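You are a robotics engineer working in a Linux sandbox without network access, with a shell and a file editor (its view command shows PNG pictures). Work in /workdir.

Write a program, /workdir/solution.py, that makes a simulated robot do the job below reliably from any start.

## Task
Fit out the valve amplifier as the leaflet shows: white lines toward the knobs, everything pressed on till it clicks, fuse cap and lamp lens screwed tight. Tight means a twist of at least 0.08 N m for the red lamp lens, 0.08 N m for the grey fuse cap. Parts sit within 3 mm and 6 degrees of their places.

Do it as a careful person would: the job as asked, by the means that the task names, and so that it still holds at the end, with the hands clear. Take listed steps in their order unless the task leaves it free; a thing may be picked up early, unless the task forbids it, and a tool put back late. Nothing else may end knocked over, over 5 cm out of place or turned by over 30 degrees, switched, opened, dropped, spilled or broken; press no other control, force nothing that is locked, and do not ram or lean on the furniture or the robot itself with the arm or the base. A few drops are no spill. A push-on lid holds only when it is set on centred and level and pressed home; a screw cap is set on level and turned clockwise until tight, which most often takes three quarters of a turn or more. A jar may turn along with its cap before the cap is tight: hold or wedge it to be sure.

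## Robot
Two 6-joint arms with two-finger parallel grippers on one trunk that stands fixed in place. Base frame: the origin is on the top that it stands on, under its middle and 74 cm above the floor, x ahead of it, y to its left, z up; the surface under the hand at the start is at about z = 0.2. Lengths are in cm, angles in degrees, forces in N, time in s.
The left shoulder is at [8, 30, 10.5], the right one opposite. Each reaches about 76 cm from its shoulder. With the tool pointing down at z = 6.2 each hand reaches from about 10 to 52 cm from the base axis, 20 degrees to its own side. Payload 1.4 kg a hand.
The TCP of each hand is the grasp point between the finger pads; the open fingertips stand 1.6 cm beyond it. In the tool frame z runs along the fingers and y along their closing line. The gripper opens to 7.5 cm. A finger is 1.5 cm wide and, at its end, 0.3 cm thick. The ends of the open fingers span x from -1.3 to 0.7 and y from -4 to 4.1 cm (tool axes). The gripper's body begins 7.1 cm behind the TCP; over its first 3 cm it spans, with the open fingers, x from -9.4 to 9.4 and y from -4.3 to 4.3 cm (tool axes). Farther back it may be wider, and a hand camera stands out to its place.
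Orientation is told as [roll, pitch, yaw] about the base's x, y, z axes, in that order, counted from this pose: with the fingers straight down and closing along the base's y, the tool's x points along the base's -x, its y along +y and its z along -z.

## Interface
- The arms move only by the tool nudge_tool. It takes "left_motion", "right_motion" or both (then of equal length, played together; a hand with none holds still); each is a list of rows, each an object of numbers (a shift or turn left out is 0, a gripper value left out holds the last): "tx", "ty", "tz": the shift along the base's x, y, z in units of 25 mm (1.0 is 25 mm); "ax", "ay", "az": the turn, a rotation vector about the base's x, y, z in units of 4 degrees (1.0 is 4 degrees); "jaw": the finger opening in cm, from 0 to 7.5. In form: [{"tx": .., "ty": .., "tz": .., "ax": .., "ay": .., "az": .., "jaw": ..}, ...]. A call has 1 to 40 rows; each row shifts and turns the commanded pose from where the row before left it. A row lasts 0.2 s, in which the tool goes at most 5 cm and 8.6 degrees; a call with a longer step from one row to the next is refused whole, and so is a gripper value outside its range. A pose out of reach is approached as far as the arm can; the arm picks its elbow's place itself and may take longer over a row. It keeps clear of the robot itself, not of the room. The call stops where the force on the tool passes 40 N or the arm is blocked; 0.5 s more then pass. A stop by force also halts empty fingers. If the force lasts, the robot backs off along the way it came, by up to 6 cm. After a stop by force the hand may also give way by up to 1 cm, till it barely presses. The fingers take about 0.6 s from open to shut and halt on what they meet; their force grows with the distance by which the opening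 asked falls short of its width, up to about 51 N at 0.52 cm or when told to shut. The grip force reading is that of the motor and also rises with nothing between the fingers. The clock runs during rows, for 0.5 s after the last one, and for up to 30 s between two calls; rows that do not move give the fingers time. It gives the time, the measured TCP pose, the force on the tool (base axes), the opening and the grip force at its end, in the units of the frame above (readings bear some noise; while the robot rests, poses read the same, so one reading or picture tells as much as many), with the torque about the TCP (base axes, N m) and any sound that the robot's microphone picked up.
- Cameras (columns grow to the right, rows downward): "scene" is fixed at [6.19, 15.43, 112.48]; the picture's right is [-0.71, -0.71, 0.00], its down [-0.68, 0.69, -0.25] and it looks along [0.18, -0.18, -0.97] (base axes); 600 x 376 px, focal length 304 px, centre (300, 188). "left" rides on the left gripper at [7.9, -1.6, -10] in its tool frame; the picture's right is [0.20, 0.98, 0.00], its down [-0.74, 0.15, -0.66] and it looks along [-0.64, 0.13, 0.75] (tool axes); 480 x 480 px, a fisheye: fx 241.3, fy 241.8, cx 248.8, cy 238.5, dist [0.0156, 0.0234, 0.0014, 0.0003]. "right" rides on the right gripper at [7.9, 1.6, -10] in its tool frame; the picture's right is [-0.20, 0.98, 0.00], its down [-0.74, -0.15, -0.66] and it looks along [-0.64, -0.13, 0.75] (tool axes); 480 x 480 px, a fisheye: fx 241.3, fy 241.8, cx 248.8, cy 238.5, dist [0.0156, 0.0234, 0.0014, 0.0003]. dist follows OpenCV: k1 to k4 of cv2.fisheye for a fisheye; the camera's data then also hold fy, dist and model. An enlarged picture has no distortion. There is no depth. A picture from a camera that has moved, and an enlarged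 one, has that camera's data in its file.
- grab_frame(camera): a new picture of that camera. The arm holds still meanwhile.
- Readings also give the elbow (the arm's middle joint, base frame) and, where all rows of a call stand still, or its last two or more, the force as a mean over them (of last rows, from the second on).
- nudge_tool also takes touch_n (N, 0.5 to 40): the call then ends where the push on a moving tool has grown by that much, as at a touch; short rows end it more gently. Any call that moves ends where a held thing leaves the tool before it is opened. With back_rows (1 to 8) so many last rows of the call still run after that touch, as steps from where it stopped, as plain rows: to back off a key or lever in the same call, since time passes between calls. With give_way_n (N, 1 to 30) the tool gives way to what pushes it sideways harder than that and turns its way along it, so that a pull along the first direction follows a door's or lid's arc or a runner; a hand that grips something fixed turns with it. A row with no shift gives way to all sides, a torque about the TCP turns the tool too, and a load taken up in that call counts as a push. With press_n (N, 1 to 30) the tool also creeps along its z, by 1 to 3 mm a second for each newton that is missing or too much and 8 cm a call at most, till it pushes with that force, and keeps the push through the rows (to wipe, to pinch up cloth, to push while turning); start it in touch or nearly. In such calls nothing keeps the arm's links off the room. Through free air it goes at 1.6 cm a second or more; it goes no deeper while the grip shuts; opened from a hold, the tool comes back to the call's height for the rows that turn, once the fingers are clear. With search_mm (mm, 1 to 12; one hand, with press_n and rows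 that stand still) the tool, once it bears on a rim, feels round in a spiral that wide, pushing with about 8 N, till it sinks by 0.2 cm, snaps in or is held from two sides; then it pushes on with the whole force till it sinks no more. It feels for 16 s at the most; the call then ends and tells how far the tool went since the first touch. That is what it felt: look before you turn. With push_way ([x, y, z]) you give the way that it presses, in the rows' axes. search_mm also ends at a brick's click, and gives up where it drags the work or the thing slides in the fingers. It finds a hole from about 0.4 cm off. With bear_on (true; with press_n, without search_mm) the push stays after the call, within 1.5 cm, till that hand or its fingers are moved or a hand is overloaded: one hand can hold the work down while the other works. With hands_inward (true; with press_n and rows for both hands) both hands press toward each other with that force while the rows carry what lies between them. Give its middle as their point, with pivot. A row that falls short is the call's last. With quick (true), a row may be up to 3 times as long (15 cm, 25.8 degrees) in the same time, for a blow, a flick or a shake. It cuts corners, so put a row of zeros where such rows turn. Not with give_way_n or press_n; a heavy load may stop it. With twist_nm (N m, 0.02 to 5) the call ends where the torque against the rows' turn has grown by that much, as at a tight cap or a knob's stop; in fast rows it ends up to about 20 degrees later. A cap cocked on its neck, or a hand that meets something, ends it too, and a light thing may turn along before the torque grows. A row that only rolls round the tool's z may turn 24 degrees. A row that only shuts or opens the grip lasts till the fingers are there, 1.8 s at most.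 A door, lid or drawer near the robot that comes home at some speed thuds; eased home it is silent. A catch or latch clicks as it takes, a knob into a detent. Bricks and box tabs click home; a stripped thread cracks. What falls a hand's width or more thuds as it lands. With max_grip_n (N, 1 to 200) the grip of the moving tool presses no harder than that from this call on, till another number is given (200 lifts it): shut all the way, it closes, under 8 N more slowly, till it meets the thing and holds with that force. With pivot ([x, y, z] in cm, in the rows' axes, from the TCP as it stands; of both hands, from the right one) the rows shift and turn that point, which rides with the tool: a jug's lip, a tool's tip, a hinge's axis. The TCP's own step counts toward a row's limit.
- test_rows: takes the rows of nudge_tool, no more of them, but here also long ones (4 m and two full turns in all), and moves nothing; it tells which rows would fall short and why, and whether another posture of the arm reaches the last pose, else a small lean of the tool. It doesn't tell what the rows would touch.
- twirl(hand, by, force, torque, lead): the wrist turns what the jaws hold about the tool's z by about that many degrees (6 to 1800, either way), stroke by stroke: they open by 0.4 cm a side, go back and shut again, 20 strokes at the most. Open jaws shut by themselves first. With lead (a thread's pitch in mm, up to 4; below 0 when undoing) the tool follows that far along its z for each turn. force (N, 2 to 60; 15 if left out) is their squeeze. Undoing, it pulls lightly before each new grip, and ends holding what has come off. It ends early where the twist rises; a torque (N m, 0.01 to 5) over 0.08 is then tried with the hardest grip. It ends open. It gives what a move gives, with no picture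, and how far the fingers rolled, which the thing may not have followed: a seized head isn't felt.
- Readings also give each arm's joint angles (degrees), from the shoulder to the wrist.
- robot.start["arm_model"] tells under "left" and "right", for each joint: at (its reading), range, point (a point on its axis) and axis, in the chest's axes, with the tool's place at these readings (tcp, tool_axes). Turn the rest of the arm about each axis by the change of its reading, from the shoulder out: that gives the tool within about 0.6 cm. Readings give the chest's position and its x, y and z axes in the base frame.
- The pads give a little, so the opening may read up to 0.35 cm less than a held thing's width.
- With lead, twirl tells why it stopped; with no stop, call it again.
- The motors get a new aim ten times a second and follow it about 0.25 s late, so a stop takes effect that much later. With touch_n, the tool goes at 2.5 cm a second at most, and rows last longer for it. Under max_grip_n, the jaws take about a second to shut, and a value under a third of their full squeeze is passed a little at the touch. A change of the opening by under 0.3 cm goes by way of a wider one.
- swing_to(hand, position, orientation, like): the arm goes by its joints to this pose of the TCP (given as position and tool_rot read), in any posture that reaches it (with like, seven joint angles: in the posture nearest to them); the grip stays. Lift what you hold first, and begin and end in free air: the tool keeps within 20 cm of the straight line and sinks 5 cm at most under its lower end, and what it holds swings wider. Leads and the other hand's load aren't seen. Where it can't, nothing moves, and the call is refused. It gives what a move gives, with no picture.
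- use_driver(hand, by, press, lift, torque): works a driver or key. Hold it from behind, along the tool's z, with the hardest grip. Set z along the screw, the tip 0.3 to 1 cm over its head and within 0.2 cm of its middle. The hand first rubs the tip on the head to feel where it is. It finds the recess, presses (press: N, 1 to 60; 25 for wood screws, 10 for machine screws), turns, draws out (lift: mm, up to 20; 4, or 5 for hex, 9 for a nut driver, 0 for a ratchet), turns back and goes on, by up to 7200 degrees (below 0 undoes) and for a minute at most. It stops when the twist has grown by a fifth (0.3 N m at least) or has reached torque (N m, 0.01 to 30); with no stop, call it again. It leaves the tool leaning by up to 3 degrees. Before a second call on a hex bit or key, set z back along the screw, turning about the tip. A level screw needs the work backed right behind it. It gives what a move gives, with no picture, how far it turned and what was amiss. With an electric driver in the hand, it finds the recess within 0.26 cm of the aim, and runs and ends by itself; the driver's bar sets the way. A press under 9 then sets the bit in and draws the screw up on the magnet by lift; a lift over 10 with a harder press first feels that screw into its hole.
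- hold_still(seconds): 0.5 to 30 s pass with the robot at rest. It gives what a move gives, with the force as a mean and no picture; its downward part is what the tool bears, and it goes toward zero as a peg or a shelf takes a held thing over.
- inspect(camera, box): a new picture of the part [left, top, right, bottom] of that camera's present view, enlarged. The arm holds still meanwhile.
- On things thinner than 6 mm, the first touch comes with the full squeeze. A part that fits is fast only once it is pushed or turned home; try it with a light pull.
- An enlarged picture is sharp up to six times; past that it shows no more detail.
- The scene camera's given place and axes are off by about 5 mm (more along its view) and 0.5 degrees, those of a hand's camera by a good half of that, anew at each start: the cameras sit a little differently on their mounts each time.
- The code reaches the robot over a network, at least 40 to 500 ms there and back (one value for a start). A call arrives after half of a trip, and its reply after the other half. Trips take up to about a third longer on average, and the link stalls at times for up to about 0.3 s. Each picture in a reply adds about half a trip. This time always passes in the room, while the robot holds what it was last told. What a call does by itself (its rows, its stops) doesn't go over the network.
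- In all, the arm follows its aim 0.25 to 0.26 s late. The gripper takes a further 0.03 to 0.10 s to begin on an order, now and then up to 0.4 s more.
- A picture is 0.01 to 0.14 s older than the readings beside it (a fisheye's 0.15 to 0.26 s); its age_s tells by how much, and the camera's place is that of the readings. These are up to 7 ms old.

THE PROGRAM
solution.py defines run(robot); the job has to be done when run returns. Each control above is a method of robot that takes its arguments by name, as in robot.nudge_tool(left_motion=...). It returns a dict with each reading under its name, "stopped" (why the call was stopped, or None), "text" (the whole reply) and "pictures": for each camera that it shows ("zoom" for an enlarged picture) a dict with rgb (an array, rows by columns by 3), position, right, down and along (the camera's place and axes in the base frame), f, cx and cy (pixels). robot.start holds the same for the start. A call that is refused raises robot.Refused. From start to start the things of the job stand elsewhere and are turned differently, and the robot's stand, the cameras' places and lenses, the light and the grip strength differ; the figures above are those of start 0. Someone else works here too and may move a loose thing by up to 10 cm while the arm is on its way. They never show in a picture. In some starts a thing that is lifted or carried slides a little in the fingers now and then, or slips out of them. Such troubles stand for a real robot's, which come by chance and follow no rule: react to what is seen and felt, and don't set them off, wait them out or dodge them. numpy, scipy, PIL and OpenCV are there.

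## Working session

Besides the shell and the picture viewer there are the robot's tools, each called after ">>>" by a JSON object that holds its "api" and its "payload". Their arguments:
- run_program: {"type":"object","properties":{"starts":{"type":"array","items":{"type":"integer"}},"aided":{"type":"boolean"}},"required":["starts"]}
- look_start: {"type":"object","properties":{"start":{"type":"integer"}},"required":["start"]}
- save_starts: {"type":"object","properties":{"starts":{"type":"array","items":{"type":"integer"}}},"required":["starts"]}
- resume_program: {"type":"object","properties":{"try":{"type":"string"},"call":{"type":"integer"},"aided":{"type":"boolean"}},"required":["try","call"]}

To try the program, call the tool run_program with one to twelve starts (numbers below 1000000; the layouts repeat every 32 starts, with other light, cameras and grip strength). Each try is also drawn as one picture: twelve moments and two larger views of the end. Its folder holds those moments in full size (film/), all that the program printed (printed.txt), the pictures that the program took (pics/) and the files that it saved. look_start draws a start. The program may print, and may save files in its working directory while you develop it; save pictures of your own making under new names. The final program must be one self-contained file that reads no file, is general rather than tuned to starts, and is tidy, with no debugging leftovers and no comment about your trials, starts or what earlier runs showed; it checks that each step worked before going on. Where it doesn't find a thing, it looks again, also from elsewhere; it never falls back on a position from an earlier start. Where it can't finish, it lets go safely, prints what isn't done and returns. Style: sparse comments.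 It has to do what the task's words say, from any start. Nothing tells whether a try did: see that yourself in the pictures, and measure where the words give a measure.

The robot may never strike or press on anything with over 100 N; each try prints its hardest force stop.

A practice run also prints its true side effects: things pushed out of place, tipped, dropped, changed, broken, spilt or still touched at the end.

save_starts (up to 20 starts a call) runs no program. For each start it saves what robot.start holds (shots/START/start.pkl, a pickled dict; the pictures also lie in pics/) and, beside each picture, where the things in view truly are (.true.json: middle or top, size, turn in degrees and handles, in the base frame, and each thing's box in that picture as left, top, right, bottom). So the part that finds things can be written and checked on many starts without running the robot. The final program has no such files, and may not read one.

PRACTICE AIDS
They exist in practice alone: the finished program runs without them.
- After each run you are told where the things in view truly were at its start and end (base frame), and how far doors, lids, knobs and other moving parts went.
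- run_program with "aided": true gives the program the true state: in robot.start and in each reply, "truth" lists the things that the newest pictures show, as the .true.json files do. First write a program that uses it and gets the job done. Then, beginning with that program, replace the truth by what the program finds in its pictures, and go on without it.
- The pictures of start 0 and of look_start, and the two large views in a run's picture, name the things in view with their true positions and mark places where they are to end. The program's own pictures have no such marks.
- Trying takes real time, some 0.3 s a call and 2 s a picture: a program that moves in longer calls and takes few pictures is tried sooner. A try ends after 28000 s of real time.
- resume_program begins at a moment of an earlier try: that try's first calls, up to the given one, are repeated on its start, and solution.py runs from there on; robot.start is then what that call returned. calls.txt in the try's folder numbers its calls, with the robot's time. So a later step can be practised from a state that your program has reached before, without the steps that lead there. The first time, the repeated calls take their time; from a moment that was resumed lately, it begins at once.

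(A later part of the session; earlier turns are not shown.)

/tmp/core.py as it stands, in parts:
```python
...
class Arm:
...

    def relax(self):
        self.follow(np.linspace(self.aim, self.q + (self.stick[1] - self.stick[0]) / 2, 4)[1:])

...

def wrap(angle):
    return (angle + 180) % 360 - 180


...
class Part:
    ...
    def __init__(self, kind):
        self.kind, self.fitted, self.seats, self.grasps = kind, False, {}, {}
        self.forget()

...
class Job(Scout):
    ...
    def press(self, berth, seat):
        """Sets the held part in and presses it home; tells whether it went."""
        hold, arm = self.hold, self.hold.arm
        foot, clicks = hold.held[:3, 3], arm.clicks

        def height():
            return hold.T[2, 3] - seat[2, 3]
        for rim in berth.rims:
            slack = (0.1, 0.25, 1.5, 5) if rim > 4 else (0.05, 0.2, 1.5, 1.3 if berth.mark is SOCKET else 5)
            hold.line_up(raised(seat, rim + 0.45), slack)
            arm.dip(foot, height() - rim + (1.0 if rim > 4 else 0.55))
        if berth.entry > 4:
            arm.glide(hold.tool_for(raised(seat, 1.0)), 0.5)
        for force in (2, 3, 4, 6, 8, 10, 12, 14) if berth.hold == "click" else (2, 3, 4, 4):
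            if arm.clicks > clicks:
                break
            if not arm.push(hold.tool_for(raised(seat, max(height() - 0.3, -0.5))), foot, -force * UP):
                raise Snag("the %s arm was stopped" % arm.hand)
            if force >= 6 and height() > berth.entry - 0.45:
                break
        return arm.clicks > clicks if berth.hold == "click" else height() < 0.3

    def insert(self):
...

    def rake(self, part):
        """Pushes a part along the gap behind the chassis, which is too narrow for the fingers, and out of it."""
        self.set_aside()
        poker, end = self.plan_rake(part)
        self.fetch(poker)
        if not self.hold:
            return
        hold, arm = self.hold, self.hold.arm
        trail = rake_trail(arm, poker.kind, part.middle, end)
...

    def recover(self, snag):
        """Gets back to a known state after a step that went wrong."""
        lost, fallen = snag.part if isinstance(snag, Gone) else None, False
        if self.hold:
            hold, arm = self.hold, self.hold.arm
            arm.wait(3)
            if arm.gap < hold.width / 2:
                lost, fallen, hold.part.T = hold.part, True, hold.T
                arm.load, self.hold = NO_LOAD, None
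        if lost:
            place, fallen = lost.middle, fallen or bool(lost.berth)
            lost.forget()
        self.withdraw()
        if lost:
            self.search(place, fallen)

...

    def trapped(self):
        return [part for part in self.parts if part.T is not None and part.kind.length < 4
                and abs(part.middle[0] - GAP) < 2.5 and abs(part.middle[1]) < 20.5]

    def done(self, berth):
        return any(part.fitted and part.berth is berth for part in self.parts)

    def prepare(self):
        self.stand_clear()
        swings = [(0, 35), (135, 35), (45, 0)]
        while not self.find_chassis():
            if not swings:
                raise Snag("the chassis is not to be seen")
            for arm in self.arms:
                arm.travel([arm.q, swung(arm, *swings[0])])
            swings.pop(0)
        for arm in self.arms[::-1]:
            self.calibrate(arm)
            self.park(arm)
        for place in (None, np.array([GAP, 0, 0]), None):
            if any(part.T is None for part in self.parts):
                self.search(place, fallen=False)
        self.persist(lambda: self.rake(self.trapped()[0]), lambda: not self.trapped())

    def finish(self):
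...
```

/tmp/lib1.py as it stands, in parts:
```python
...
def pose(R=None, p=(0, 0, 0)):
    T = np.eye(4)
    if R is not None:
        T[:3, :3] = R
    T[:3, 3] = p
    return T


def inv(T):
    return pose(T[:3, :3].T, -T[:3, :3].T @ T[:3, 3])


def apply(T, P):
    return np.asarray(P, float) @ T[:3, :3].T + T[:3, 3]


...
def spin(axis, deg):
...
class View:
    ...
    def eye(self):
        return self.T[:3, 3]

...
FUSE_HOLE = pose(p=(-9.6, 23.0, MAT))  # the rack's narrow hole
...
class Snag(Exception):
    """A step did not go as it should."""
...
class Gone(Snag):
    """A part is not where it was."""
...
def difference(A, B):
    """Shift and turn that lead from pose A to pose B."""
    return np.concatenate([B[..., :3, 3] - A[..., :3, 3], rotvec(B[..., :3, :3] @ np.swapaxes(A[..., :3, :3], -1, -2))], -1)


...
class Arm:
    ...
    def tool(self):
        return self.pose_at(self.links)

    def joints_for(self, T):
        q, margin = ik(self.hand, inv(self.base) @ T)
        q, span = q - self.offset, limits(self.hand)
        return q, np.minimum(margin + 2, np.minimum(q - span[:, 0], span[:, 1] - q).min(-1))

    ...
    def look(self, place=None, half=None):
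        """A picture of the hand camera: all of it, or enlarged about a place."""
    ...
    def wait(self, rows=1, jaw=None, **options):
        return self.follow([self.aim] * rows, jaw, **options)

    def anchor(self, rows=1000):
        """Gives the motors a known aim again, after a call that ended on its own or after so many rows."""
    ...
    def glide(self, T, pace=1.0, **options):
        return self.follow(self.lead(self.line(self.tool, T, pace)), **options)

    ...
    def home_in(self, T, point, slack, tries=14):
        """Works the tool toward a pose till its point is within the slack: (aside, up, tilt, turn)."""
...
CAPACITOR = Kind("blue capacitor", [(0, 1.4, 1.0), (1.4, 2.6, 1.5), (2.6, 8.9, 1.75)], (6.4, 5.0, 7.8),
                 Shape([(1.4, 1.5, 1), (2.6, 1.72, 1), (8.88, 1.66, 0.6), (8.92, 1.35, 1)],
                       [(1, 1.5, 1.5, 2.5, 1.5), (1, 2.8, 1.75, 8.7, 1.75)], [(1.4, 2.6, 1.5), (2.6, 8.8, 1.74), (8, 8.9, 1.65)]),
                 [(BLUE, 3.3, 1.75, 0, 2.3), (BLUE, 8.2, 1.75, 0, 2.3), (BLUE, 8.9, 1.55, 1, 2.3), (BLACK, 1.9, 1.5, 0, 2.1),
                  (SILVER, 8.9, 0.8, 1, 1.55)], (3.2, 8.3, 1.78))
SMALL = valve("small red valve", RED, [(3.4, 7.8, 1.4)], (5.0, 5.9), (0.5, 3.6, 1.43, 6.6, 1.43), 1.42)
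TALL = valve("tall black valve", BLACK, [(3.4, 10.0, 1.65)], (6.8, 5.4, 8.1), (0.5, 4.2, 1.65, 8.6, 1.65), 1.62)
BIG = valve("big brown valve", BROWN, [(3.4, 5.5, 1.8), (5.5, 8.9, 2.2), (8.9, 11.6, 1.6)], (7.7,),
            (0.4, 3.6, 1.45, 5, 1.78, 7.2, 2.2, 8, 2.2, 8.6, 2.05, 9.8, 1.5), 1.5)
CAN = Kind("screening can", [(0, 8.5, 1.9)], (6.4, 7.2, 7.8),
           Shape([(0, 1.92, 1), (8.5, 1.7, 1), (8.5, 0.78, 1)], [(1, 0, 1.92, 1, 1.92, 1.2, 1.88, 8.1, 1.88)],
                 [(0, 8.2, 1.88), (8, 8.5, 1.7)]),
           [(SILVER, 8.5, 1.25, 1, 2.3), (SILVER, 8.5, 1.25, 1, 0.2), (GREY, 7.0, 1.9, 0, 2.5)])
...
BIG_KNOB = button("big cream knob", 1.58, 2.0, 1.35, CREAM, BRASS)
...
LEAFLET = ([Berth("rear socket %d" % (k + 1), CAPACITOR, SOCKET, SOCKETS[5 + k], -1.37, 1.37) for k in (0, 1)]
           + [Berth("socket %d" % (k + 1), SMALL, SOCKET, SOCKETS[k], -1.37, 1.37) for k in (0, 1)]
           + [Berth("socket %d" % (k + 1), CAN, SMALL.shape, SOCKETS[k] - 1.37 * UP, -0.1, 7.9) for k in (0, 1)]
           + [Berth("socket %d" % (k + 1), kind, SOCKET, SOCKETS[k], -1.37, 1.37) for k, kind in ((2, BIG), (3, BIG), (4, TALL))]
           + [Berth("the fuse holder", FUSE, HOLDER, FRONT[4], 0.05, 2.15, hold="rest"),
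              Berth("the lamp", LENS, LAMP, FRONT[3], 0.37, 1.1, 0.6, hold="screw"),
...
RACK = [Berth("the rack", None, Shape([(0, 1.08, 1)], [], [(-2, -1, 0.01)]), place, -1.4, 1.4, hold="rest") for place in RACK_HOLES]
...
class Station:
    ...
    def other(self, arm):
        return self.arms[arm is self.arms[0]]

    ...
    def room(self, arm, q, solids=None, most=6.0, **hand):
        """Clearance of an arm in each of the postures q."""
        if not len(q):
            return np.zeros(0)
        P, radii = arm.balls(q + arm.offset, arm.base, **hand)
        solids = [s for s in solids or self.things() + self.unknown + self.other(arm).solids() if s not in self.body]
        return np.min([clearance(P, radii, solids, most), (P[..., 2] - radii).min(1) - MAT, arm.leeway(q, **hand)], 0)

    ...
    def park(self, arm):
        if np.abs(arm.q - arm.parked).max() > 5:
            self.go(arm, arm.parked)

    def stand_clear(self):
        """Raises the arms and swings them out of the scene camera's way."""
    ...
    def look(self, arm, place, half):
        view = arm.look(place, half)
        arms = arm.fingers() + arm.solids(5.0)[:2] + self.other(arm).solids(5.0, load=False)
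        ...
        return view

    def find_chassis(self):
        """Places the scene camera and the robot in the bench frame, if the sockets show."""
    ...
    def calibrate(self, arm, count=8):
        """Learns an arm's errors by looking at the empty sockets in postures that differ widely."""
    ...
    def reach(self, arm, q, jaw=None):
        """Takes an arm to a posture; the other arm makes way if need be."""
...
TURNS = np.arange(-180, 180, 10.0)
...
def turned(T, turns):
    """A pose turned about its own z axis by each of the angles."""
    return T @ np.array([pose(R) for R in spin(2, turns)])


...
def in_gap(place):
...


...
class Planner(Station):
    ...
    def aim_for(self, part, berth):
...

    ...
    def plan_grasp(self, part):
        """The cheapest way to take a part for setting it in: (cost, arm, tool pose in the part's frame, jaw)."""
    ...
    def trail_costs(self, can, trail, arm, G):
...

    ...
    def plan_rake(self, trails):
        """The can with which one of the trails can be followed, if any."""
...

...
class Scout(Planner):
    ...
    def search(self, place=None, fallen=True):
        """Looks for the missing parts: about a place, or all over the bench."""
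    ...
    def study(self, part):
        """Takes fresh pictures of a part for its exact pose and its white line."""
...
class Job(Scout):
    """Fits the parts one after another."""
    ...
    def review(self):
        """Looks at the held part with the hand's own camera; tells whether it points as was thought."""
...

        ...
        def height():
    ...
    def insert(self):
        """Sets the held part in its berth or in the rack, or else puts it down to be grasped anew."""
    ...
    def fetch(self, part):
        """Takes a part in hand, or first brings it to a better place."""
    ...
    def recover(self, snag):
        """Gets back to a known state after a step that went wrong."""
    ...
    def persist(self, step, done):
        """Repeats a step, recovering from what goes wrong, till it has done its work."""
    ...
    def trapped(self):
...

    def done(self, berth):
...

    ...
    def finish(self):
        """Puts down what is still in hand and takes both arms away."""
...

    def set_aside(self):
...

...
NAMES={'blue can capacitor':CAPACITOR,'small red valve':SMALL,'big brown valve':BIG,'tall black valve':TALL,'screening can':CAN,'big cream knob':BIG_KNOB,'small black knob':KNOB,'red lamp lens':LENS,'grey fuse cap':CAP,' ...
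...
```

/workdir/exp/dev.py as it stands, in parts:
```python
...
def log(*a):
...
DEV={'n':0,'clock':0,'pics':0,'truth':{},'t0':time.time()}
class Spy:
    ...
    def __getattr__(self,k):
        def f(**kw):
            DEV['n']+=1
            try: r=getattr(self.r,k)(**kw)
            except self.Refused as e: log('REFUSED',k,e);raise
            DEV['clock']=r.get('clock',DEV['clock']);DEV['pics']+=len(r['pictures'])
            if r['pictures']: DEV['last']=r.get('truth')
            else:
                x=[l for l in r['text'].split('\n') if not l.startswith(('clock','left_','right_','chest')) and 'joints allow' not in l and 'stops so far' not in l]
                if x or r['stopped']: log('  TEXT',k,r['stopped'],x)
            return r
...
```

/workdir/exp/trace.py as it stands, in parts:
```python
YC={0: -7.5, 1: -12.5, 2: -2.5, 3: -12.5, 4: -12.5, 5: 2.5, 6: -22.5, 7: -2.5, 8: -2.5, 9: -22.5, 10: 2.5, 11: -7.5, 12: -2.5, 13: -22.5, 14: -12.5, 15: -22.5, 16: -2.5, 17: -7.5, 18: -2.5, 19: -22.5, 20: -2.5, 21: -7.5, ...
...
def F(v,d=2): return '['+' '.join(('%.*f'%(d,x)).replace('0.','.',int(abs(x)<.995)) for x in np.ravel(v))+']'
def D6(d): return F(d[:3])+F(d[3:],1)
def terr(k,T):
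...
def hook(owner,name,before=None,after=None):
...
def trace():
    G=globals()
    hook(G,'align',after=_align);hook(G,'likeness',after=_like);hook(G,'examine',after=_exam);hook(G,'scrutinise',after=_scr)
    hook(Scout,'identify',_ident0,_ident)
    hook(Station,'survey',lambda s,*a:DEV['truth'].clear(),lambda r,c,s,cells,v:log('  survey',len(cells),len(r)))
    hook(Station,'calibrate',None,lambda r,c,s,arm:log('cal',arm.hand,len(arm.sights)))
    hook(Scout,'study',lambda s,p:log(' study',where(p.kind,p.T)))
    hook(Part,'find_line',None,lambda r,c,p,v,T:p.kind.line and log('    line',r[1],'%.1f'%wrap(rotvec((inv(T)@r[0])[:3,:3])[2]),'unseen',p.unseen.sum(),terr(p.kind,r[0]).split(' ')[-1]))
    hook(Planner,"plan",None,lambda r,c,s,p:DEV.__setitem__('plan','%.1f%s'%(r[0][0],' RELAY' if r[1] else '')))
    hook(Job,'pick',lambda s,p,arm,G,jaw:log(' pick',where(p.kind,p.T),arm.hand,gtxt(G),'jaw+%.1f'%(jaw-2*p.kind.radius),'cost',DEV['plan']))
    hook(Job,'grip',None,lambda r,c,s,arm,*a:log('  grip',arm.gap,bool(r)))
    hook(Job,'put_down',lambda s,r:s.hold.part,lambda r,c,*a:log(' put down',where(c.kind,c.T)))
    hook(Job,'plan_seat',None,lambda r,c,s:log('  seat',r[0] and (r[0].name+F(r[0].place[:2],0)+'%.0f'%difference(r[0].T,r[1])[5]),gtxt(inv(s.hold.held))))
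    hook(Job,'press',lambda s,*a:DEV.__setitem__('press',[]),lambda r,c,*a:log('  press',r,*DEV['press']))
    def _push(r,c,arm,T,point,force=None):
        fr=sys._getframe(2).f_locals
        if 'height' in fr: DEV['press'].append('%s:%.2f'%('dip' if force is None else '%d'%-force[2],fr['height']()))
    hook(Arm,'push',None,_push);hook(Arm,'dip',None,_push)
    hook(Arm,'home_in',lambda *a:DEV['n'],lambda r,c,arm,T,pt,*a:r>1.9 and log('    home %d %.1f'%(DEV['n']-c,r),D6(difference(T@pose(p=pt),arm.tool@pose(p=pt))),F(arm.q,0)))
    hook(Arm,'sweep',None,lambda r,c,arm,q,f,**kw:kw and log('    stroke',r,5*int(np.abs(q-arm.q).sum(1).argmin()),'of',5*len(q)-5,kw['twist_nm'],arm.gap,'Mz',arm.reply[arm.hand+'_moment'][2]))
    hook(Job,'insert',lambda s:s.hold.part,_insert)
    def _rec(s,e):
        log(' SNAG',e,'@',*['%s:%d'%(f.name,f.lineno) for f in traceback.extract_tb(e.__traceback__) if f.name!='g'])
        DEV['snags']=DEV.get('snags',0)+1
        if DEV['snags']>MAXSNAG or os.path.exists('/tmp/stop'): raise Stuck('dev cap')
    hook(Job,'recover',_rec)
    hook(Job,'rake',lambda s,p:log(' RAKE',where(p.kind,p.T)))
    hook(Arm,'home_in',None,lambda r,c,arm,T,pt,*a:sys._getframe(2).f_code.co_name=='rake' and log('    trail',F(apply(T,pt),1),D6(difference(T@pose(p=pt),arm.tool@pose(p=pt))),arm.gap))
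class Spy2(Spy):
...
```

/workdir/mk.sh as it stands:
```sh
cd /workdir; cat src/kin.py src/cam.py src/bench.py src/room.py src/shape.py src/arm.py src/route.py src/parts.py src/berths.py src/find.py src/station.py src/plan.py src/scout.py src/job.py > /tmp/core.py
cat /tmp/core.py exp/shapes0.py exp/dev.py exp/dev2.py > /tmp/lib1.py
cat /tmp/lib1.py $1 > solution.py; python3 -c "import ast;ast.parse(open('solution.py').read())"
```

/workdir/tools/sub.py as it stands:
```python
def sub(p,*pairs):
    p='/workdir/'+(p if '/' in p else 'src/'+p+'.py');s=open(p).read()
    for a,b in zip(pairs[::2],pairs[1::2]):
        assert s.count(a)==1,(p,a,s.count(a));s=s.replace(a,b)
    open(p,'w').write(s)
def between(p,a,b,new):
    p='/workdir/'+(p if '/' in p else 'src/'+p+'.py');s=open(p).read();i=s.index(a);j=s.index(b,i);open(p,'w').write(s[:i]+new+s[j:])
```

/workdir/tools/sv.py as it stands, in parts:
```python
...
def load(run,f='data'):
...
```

```bash
cd /workdir; for r in runs/02[468]*; do awk -v r=$r '/seat /{s=$0} / pick [A-Za-z]+\[/{p=$5} /reg /{g=g" "$5$6$7"/"$8} /measure/{G=g;g=""} /press/{if(s~/rack/){sub(/.*rack/,"",s);x=$0;sub(/.*press/,"",x);print substr(r,6),substr(p,1,1),s,G,x;s="rack"s}}' $r/log.txt; done | sed 's/_start/:/' | cut -c1-170 | head -60
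```

```text
024:0 C [-3 23]50 turn-140 tilt19 h6.1  [.01.07-.04]/0.00 [-.09.18-.01]/0.00  True dip:0.56 2:0.03 3:-0.01 4:-0.03 4:-0.03
024:0 r [3 29]100 turn-173 tilt40 h5.8  [.07.11-.10]/0.00 [-.09-.01.08]/0.92  False dip:0.90 2:0.94 3:0.93 4:0.91 4:0.89
024:0 r [3 29]100 turn-173 tilt40 h5.7  [.05.07-.06]/0.00 [-.16-.02.13]/0.93  False dip:0.98 2:0.98 3:0.96 4:0.94 4:0.94
024:0 r [3 29]100 turn-173 tilt40 h5.7  [.08.15-.15]/0.00 [-.12.02.16]/0.92  False dip:0.97 2:1.00 3:0.97 4:0.96 4:0.96
024:0 r [3 29]100 turn-173 tilt40 h5.7  [.05.10-.10]/0.00 [-.13-.01.17]/0.92  False dip:1.00 2:1.01 3:1.00 4:0.99 4:0.99
024:0 r [3 29]100 turn-173 tilt40 h5.6  [.01.07-.08]/0.00 [-.13-.03.15]/0.90  False dip:1.00 2:1.00 3:0.99 4:0.98 4:0.97
024:0 r [3 29]100 turn-173 tilt40 h5.6  [.04.10-.11]/0.00 [-.11-.03.16]/0.91  False dip:1.00 2:1.02 3:1.02 4:1.01 4:1.00
024:0 r [3 29]100 turn-173 tilt40 h5.6  [.07.07-.04]/0.00 [-.07-.01.11]/0.93  False dip:0.92 2:0.94 3:0.94 4:0.94 4:0.94
024:0 r [3 29]100 turn-173 tilt40 h5.7  [.06.07-.06]/0.00 [-.06-.02.14]/0.91  True dip:1.02 2:0.29 3:-0.02 4:-0.07 4:-0.07
024:21 C [-3 23]80 turn-140 tilt40 h6.5  [.02.08-.08]/0.00 [-.29.17.10]/0.93  False dip:0.93 2:0.91 3:0.90 4:0.88 4:0.88
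024:21 C [-3 23]80 turn-140 tilt40 h6.5  [-.10-.01-.07]/0.00 [-.19.07.08]/0.94  False dip:0.92 2:0.96 3:0.93 4:0.94 4:0.94
024:21 C [-3 23]80 turn-140 tilt40 h6.5  [.01.09-.11]/0.00 [-.12.08.06]/0.95  False dip:0.99 2:1.05 3:1.04 4:1.02 4:1.01
024:21 C [-3 23]80 turn-140 tilt40 h6.4  [-.03.05-.07]/0.00 [-.07.04.08]/0.95  False dip:0.94 2:0.99 3:0.97 4:0.95 4:0.94
024:21 C [-3 23]80 turn-140 tilt40 h6.5  [-.03.05-.08]/0.00 [-.07.04.07]/0.95  False dip:0.97 2:0.99 3:0.98 4:0.98 4:0.99
024:21 C [-3 23]80 turn-140 tilt40 h6.4  [-.03.05-.09]/0.00 [-.03.06-.00]/0.00  False dip:1.03 2:1.04 3:1.03 4:1.02 4:1.01
024:21 C [-3 23]80 turn-140 tilt40 h6.4  [-.04.05-.09]/0.00 [-.08.06.05]/0.95  False dip:0.99 2:1.02 3:1.02 4:1.02 4:1.02
024:21 C [-3 23]80 turn-140 tilt40 h6.4  [-.03.04-.07]/0.00 [-.08.07.06]/0.95  False dip:0.98 2:0.97 3:0.98 4:0.95 4:0.95
024:21 C [-3 23]80 turn-140 tilt40 h6.4  [-.05.05-.10]/0.00 [-.04.07-.01]/0.00  False dip:1.00 2:1.02 3:0.99 4:0.98 4:0.98
024:21 C [-3 23]80 turn-140 tilt40 h6.4  [-.04.02-.05]/0.00 [-.04.07-.00]/0.00  False dip:0.99 2:1.00 3:0.99 4:0.98 4:0.98
024:21 C [-3 23]80 turn-140 tilt40 h6.4  [-.03.03-.05]/0.00 [-.04.06-.02]/0.00  False dip:1.03 2:1.00 3:0.99 4:0.97 4:0.95
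024:21 C [-3 23]80 turn-140 tilt40 h6.4  [-.02.05-.07]/0.00 [-.04.07-.01]/0.00  False dip:1.06 2:1.03 3:1.01 4:0.98 4:0.98
024:21 C [-3 23]80 turn-140 tilt40 h6.4  [-.05.01-.04]/0.00 [-.04.07-.01]/0.00  False dip:1.03 2:1.00 3:1.00 4:0.99 4:0.99
024:21 C [-3 23]80 turn-140 tilt40 h6.4  [-.07.01-.07]/0.00 [-.04.08-.00]/0.00  False dip:1.04 2:1.00 3:1.01 4:0.98 4:0.99
024:21 C [-3 23]80 turn-140 tilt41 h6.4  [-.02.05-.08]/0.00 [-.10.05.07]/0.94  False dip:1.00 2:0.99 3:0.98 4:0.95 4:0.97
024:21 C [-3 23]80 turn-140 tilt41 h6.4  [-.05.02-.06]/0.00 [-.08.07.06]/0.94  False dip:1.02 2:1.02 3:0.99 4:0.98 4:0.99
024:21 C [-3 23]80 turn-140 tilt41 h6.4  [-.08-.05-.02]/0.00 [-.04.07-.00]/0.00  False dip:1.07 2:1.00 3:1.00 4:0.98 4:0.99
024:21 C [-3 23]80 turn-140 tilt41 h6.4  [-.08-.03-.04]/0.00 [-.04.07-.01]/0.00  False dip:1.08 2:1.03 3:1.00 4:1.00 4:1.00
024:21 C [-3 23]80 turn-140 tilt41 h6.4  [-.10-.02-.06]/0.00 [-.04.05-.02]/0.00  False dip:1.08 2:1.03 3:1.00 4:0.97 4:0.97
024:21 C [-3 23]80 turn-140 tilt41 h6.4  [-.03-.01-.02]/0.00 [-.04.06-.01]/0.00  False dip:1.06 2:1.03 3:1.00 4:1.00 4:1.00
024:21 C [-3 23]80 turn-140 tilt41 h6.4  [-.04.00-.04]/0.00 [-.07.09-.02]/0.00  False dip:1.09 2:1.03 3:1.01 4:1.01 4:1.00
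024:21 C [-3 23]80 turn-140 tilt41 h6.4  [-.09-.04-.04]/0.00 [-.10.08.03]/0.95  False dip:1.01 2:0.97 3:0.96 4:0.94 4:0.97
024:21 C [-3 23]80 turn-140 tilt41 h6.5  [-.04.01-.05]/0.00 [-.06.08-.02]/0.00  False dip:1.11 2:1.03 3:0.99 4:1.00 4:0.99
024:21 C [-3 23]80 turn-140 tilt41 h6.4  [-.09-.04-.03]/0.00 [-.02.04-.00]/0.00  False dip:1.09 2:1.01 3:0.99 4:0.99 4:0.96
024:21 C [-3 23]80 turn-140 tilt41 h6.4  [-.07-.04-.03]/0.00 [-.07.05.03]/0.95  False dip:1.03 2:0.97 3:0.95 4:0.93 4:0.93
024:21 C [-3 23]80 turn-140 tilt41 h6.5  [-.05-.00-.05]/0.00 [-.03.05.12]/0.92  False dip:1.02 2:0.97 3:0.95 4:0.94 4:0.94
024:21 C [-3 23]80 turn-139 tilt41 h6.5  [-.07-.06-.01]/0.00 [-.05.03.03]/0.94  False dip:1.19 2:0.93 3:0.90 4:0.90 4:0.88
024:21 C [-3 23]80 turn-139 tilt41 h6.5  [-.06-.06-.00]/0.00 [-.07.12.12]/0.88  False dip:1.23 2:0.93 3:0.90 4:0.89 4:0.89
024:26 r [-3 23]-100 turn119 tilt65 h4.9  [-.02-.02-.18]/0.00 [.08-.02.17]/0.90  True dip:0.66 2:0.09 3:0.02 4:-0.01 4:-0.03
024:7 C [-3 29]60 turn20 tilt0 h5.0  [.02.08.06]/0.88 [-.10.14-.02]/0.00  False dip:0.94 2:0.85 3:0.87 4:0.86 4:0.84
024:7 C [-3 29]60 turn20 tilt0 h5.1  [.02.09.07]/0.83 [-.03.04-.01]/0.00  False dip:0.79 2:0.82 3:0.81 4:0.81 4:0.81
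024:7 C [-3 29]60 turn20 tilt0 h5.2   False dip:0.79 2:0.81 3:0.82 4:0.80 4:0.80
024:7 C [-3 29]60 turn20 tilt0 h5.2  [.03.10.08]/0.83 [-.08.10-.03]/0.00  False dip:0.81 2:0.83 3:0.81 4:0.81 4:0.82
024:7 C [-3 29]60 turn20 tilt0 h5.1  [.03.11.07]/0.90 [-.10.12-.03]/0.00  False dip:0.85 2:0.83 3:0.83 4:0.81 4:0.81
024:7 C [-3 29]60 turn20 tilt0 h5.1  [.04.11.08]/0.82 [-.12.12-.06]/0.00  False dip:0.83 2:0.83 3:0.83 4:0.82 4:0.81
024:7 C [-3 29]60 turn20 tilt0 h5.1   False dip:0.73 2:0.77 3:0.74 4:0.74 4:0.76
024:7 C [-3 29]60 turn20 tilt0 h5.2   False dip:0.67 2:0.70 3:0.68 4:0.68 4:0.68
024:7 C [-3 29]60 turn20 tilt0 h5.3  [.00.09.07]/0.78 [-.15.11-.10]/0.00  False dip:0.71 2:0.68 3:0.67 4:0.67 4:0.66
024:7 C [-3 29]60 turn20 tilt1 h5.3  [-.02.08.06]/0.85 [-.11.06-.08]/0.00  False dip:0.84 2:0.74 3:0.74 4:0.73 4:0.73
024:7 C [-3 29]60 turn20 tilt0 h5.2  [.04.11.09]/0.85 [-.08.03-.06]/0.00  False dip:0.78 2:0.78 3:0.79 4:0.79 4:0.79
024:7 C [-3 29]60 turn20 tilt0 h5.2  [.03.13.08]/0.93 [-.07.06-.03]/0.00  False dip:0.80 2:0.86 3:0.86 4:0.87 4:0.86
024:7 C [-3 29]60 turn20 tilt0 h5.1  [.03.15.05]/0.82 [-.06.03-.04]/0.00  False dip:0.80 2:0.82 3:0.82 4:0.78 4:0.77
024:7 C [-3 29]60 turn20 tilt0 h5.2  [.07.10.09]/0.89 [-.13-.00.12]/0.91  False dip:0.78 2:0.86 3:0.85 4:0.83 4:0.81
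024:7 C [-3 29]60 turn20 tilt0 h5.1   False dip:0.73 2:0.77 3:0.76 4:0.75 4:0.75
024:7 C [-3 29]60 turn20 tilt0 h5.2  [.01.10.08]/0.92 [-.16.28-.07]/0.00  False dip:0.79 2:0.80 3:0.79 4:0.79 4:0.79
024:7 C [-3 29]60 turn20 tilt-0 h5.2  [.02.11.06]/0.78 [-.17.09.06]/0.92  False dip:0.84 2:0.90 3:0.90 4:0.90 4:0.90
024:7 C [-3 29]60 turn20 tilt0 h5.1  [.03.12.05]/0.88 [-.17.25-.05]/0.00  False dip:0.84 2:0.82 3:0.81 4:0.82 4:0.81
024:7 C [-3 29]60 turn20 tilt0 h5.1  [.04.11.07]/0.73 [-.11.14-.05]/0.00  False dip:0.84 2:0.82 3:0.82 4:0.82 4:0.83
024:7 C [-3 29]60 turn20 tilt0 h5.1  [-.04.13.05]/0.84 [-.13.11-.08]/0.00  False dip:0.81 2:0.82 3:0.82 4:0.82 4:0.81
024:7 C [-3 29]60 turn20 tilt0 h5.1  [.01.13.09]/0.83 [-.14.25-.04]/0.00  False dip:0.81 2:0.85 3:0.84 4:0.84 4:0.83
024:7 C [-3 29]60 turn20 tilt0 h5.1  [.05.15.09]/0.79 [-.24.31-.03]/0.00  False dip:0.78 2:0.74 3:0.74 4:0.71 4:0.71
```

```bash
cd /workdir; python3 - <<'E'
import sys;sys.path[:0]=['tools']
from sub import sub,between
sub('berths','self.kind, self.fitted, self.seats, self.grasps = kind, False, {}, {}','self.kind, self.fitted, self.seats, self.grasps, self.rakes = kind, False, {}, {}, 0')
between('job','    def rake(','    def recover(','''    def cramped(self, part):
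        """Whether a small part stands where the fingers have little or no room."""
        if part.T is None or part.kind.length > 3 or part.rakes > 3:
            return False
        if part.rakes or part.kind is BIG_KNOB or min(np.linalg.norm((part.middle - arm.shoulder)[:2]) for arm in self.arms) > 14:
            return in_gap(part.middle)
        self.aim_for(part, berth_of(part.kind))
        return self.plan_grasp(part)[0] > 8

    def rake(self, part):
        """Slides a small part into the open with the rim of a can."""
        self.set_aside()
        self.study(part)
        trails = self.trails(part)
        can = self.plan_rake(trails)
        if can:
            self.fetch(can)
        part.rakes += not can
        if not self.hold:
            return
        hold, arm = self.hold, self.hold.arm
        part.rakes += 1
        self.aim_for(can, berth_of(CAN))
        self.review()
        G = turned(np.eye(4), TURNS) @ inv(hold.held)
        cost = np.array([self.trail_costs(can, trail, arm, G) for trail in trails])
        if cost.min() == np.inf:
            raise Snag("the can is held too awkwardly")
        k, turn = np.unravel_index(cost.argmin(), cost.shape)
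        self.park(self.other(arm))
        self.slide(trails[k] @ G[turn])
        part.T = pose(p=hold.T[:3, 3])
        self.set_aside()
        raise Gone(part)

    def slide(self, trail):
        """Takes the held can along a trail of tool poses; if it lands on an edge, it is tried a little aside."""
        arm, foot = self.hold.arm, self.hold.held[:3, 3]
        self.reach(arm, arm.joints_for(trail[0])[0])
        for aside in (0, 0.4, -0.4):
            top, within = pose(p=(aside, 0, 0)) @ trail[:2]
            arm.glide(top, 0.5)
            arm.home_in(top, foot, (0.12, 0.3, 2, 5), 8)
            arm.glide(within, 0.3)
            if arm.tool[2, 3] < within[2, 3] + 0.8:
                break
        else:
            trail = trail[:1]
        for T in trail[2:]:
            if not arm.glide(T, 0.4) or arm.home_in(T, foot, (0.4, 0.2, 3, 5), 3) > 8:
                break
        if arm.tool[2, 3] < trail[-1][2, 3] - 1:
            arm.anchor()
            arm.glide(pose(p=(arm.tool - trail[0])[:3, 3] * (0, 0.8, 0)) @ trail[0], 0.6)

''')
between('job','    def trapped(','    def done(','')
sub('job','''        self.persist(lambda: self.rake(self.trapped()[0]), lambda: not self.trapped())
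''','''        for part in self.parts:
            self.persist(lambda: self.rake(part), lambda: not self.cramped(part))
        self.persist(self.set_aside, lambda: not self.hold)
''','''        return arm.clicks > clicks if berth.hold == "click" else height() < 0.3
''','''        if berth in RACK and height() > 0.3:
            arm.feel_about()
        return arm.clicks > clicks if berth.hold == "click" else height() < 0.3
''')
sub('berths','''

def wrap(''','''

def berth_of(kind):
    return next(berth for berth in LEAFLET if berth.kind is kind)


def wrap(''')
sub('arm','''    def relax(self):''','''    def feel_about(self):
        """Lets the robot seek the hole under what it holds."""
        self.wait(10, press_n=5, search_mm=3, push_way=[0, 0, -1])
        self.anchor(0)

    def relax(self):''')
sub('exp/trace.py',"co_name=='rake' and","co_name=='slide' and")
sub('exp/dev.py',"and 'stops so far' not in l]","and 'stops so far' not in l and 'every row' not in l]")
E
cat > exp/r17.py <<'E'

def truthful(job,n):
    sys.path[:0]=['/workdir/tools'];import lay
    here=os.getcwd();os.chdir('/workdir');L=lay.load(n);os.chdir(here);job.unknown=[]
    for t in L:
        if t['name'] in NAMES and 'cartr' not in t['name']:
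            k=NAMES[t['name']];tilt=t.get('tilt') or 0;R=spin(2,t['yaw']-90)@spin(1,tilt if tilt>30 else 0)
            next(p for p in job.parts if p.kind is k and p.T is None).T=pose(R,np.array(t['centre'])-[35,YC[n],0]-R[:,2]*k.length/2)
    job.parts[9].T=FUSE_HOLE
def begin(robot):
    DEV['start']=int(os.getcwd().split('start')[-1].split('_')[0]);trace();job=Job(Spy2(robot))
    job.stand_clear();log('parks',[F(a.parked,0) for a in job.arms],job.find_chassis())
    for arm in job.arms[::-1]: job.calibrate(arm);job.park(arm)
    truthful(job,DEV['start']%32)
    if any(p.T is None for p in job.parts): job.search(fallen=False)
    return job
def run(robot):
    job=begin(robot);n=DEV['start']%32
    try:
        if n in (2,4,18,6,31):
            def peek(r,c,arm,T,pt,*a):
                if sys._getframe(2).f_code.co_name in('slide','g') and sys._getframe(3).f_code.co_name in('slide','rake'):
                    DEV['k']=DEV.get('k',0)+1
                    if DEV['k']%2==0:
                        f=job.hold.T[:3,3];arm.look(f,6);log('      truth',terr(CAN,job.hold.T),*[(t['name'][-4:],F(t['centre']-np.array([35,YC[n],0]),1),t.get('tilt')) for t in DEV['last'] if np.linalg.norm(t['centre']-np.array([35,YC[n],0])-f)<8 and t['name'] in NAMES and 'can' not in t['name']])
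                    log('    trail',F(apply(T,pt),1),D6(difference(T@pose(p=pt),arm.tool@pose(p=pt))),F(arm.aim-arm.q,1))
            hook(Arm,'home_in',None,lambda r,c,arm,T,pt,*a:sys._getframe(2).f_code.co_name=='slide' and peek2(arm,T,pt))
            def peek2(arm,T,pt):
                DEV['k']=DEV.get('k',0)+1;f=job.hold.T[:3,3];s=[]
                if DEV['k']%2==0: arm.look(f,6);s=[terr(CAN,job.hold.T)]+['%s%s t%s'%(t['name'][-4:],F(t['centre']-np.array([35,YC[n],0]),1),t.get('tilt')) for t in DEV['last'] if np.linalg.norm(t['centre']-np.array([35,YC[n],0])-f)<8 and t['name'] in NAMES and 'can' not in t['name']]
                log('    trail',F(apply(T,pt),1),F(apply(arm.tool,pt)-apply(T,pt)),*s)
            for part in job.parts: DEV['snags']=0;job.persist(lambda: job.rake(part), lambda: not job.cramped(part))
            job.persist(job.set_aside, lambda: not job.hold)
        else:
            hook(Arm,'feel_about',None,lambda r,c,arm:DEV['press'].append('felt:%.2f'%sys._getframe(2).f_locals['height']()))
            for kind in (CAPACITOR,SMALL,BIG,TALL):
                part=min((p for p in job.parts if p.kind is kind and p.T is not None),key=lambda p:-p.upright)
                for rep in range(2):
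                    def step():
                        if not job.hold:
                            job.aim_for(part,berth_of(kind));part.seats={h:c for h,c in part.seats.items() if h in RACK and np.linalg.norm((h.place-part.middle)[:2])>2};job.fetch(part)
                        if job.hold: job.insert()
                    old=part.berth;DEV['snags']=2
                    try: job.persist(step,lambda:part.berth and part.berth is not old)
                    except Stuck as e: log('FAILED',e);job.set_aside()
    except Exception: log('CRASH',repr(sys.exc_info()[1]),*['%s:%d'%(f.name,f.lineno) for f in traceback.extract_tb(sys.exc_info()[2]) if f.name!='g'])
    job.finish()
E
sh mk.sh "exp/trace.py exp/r17.py"; python3 tools/names.py
```

```text
undefined []
unused ['on_plane']
long []
```

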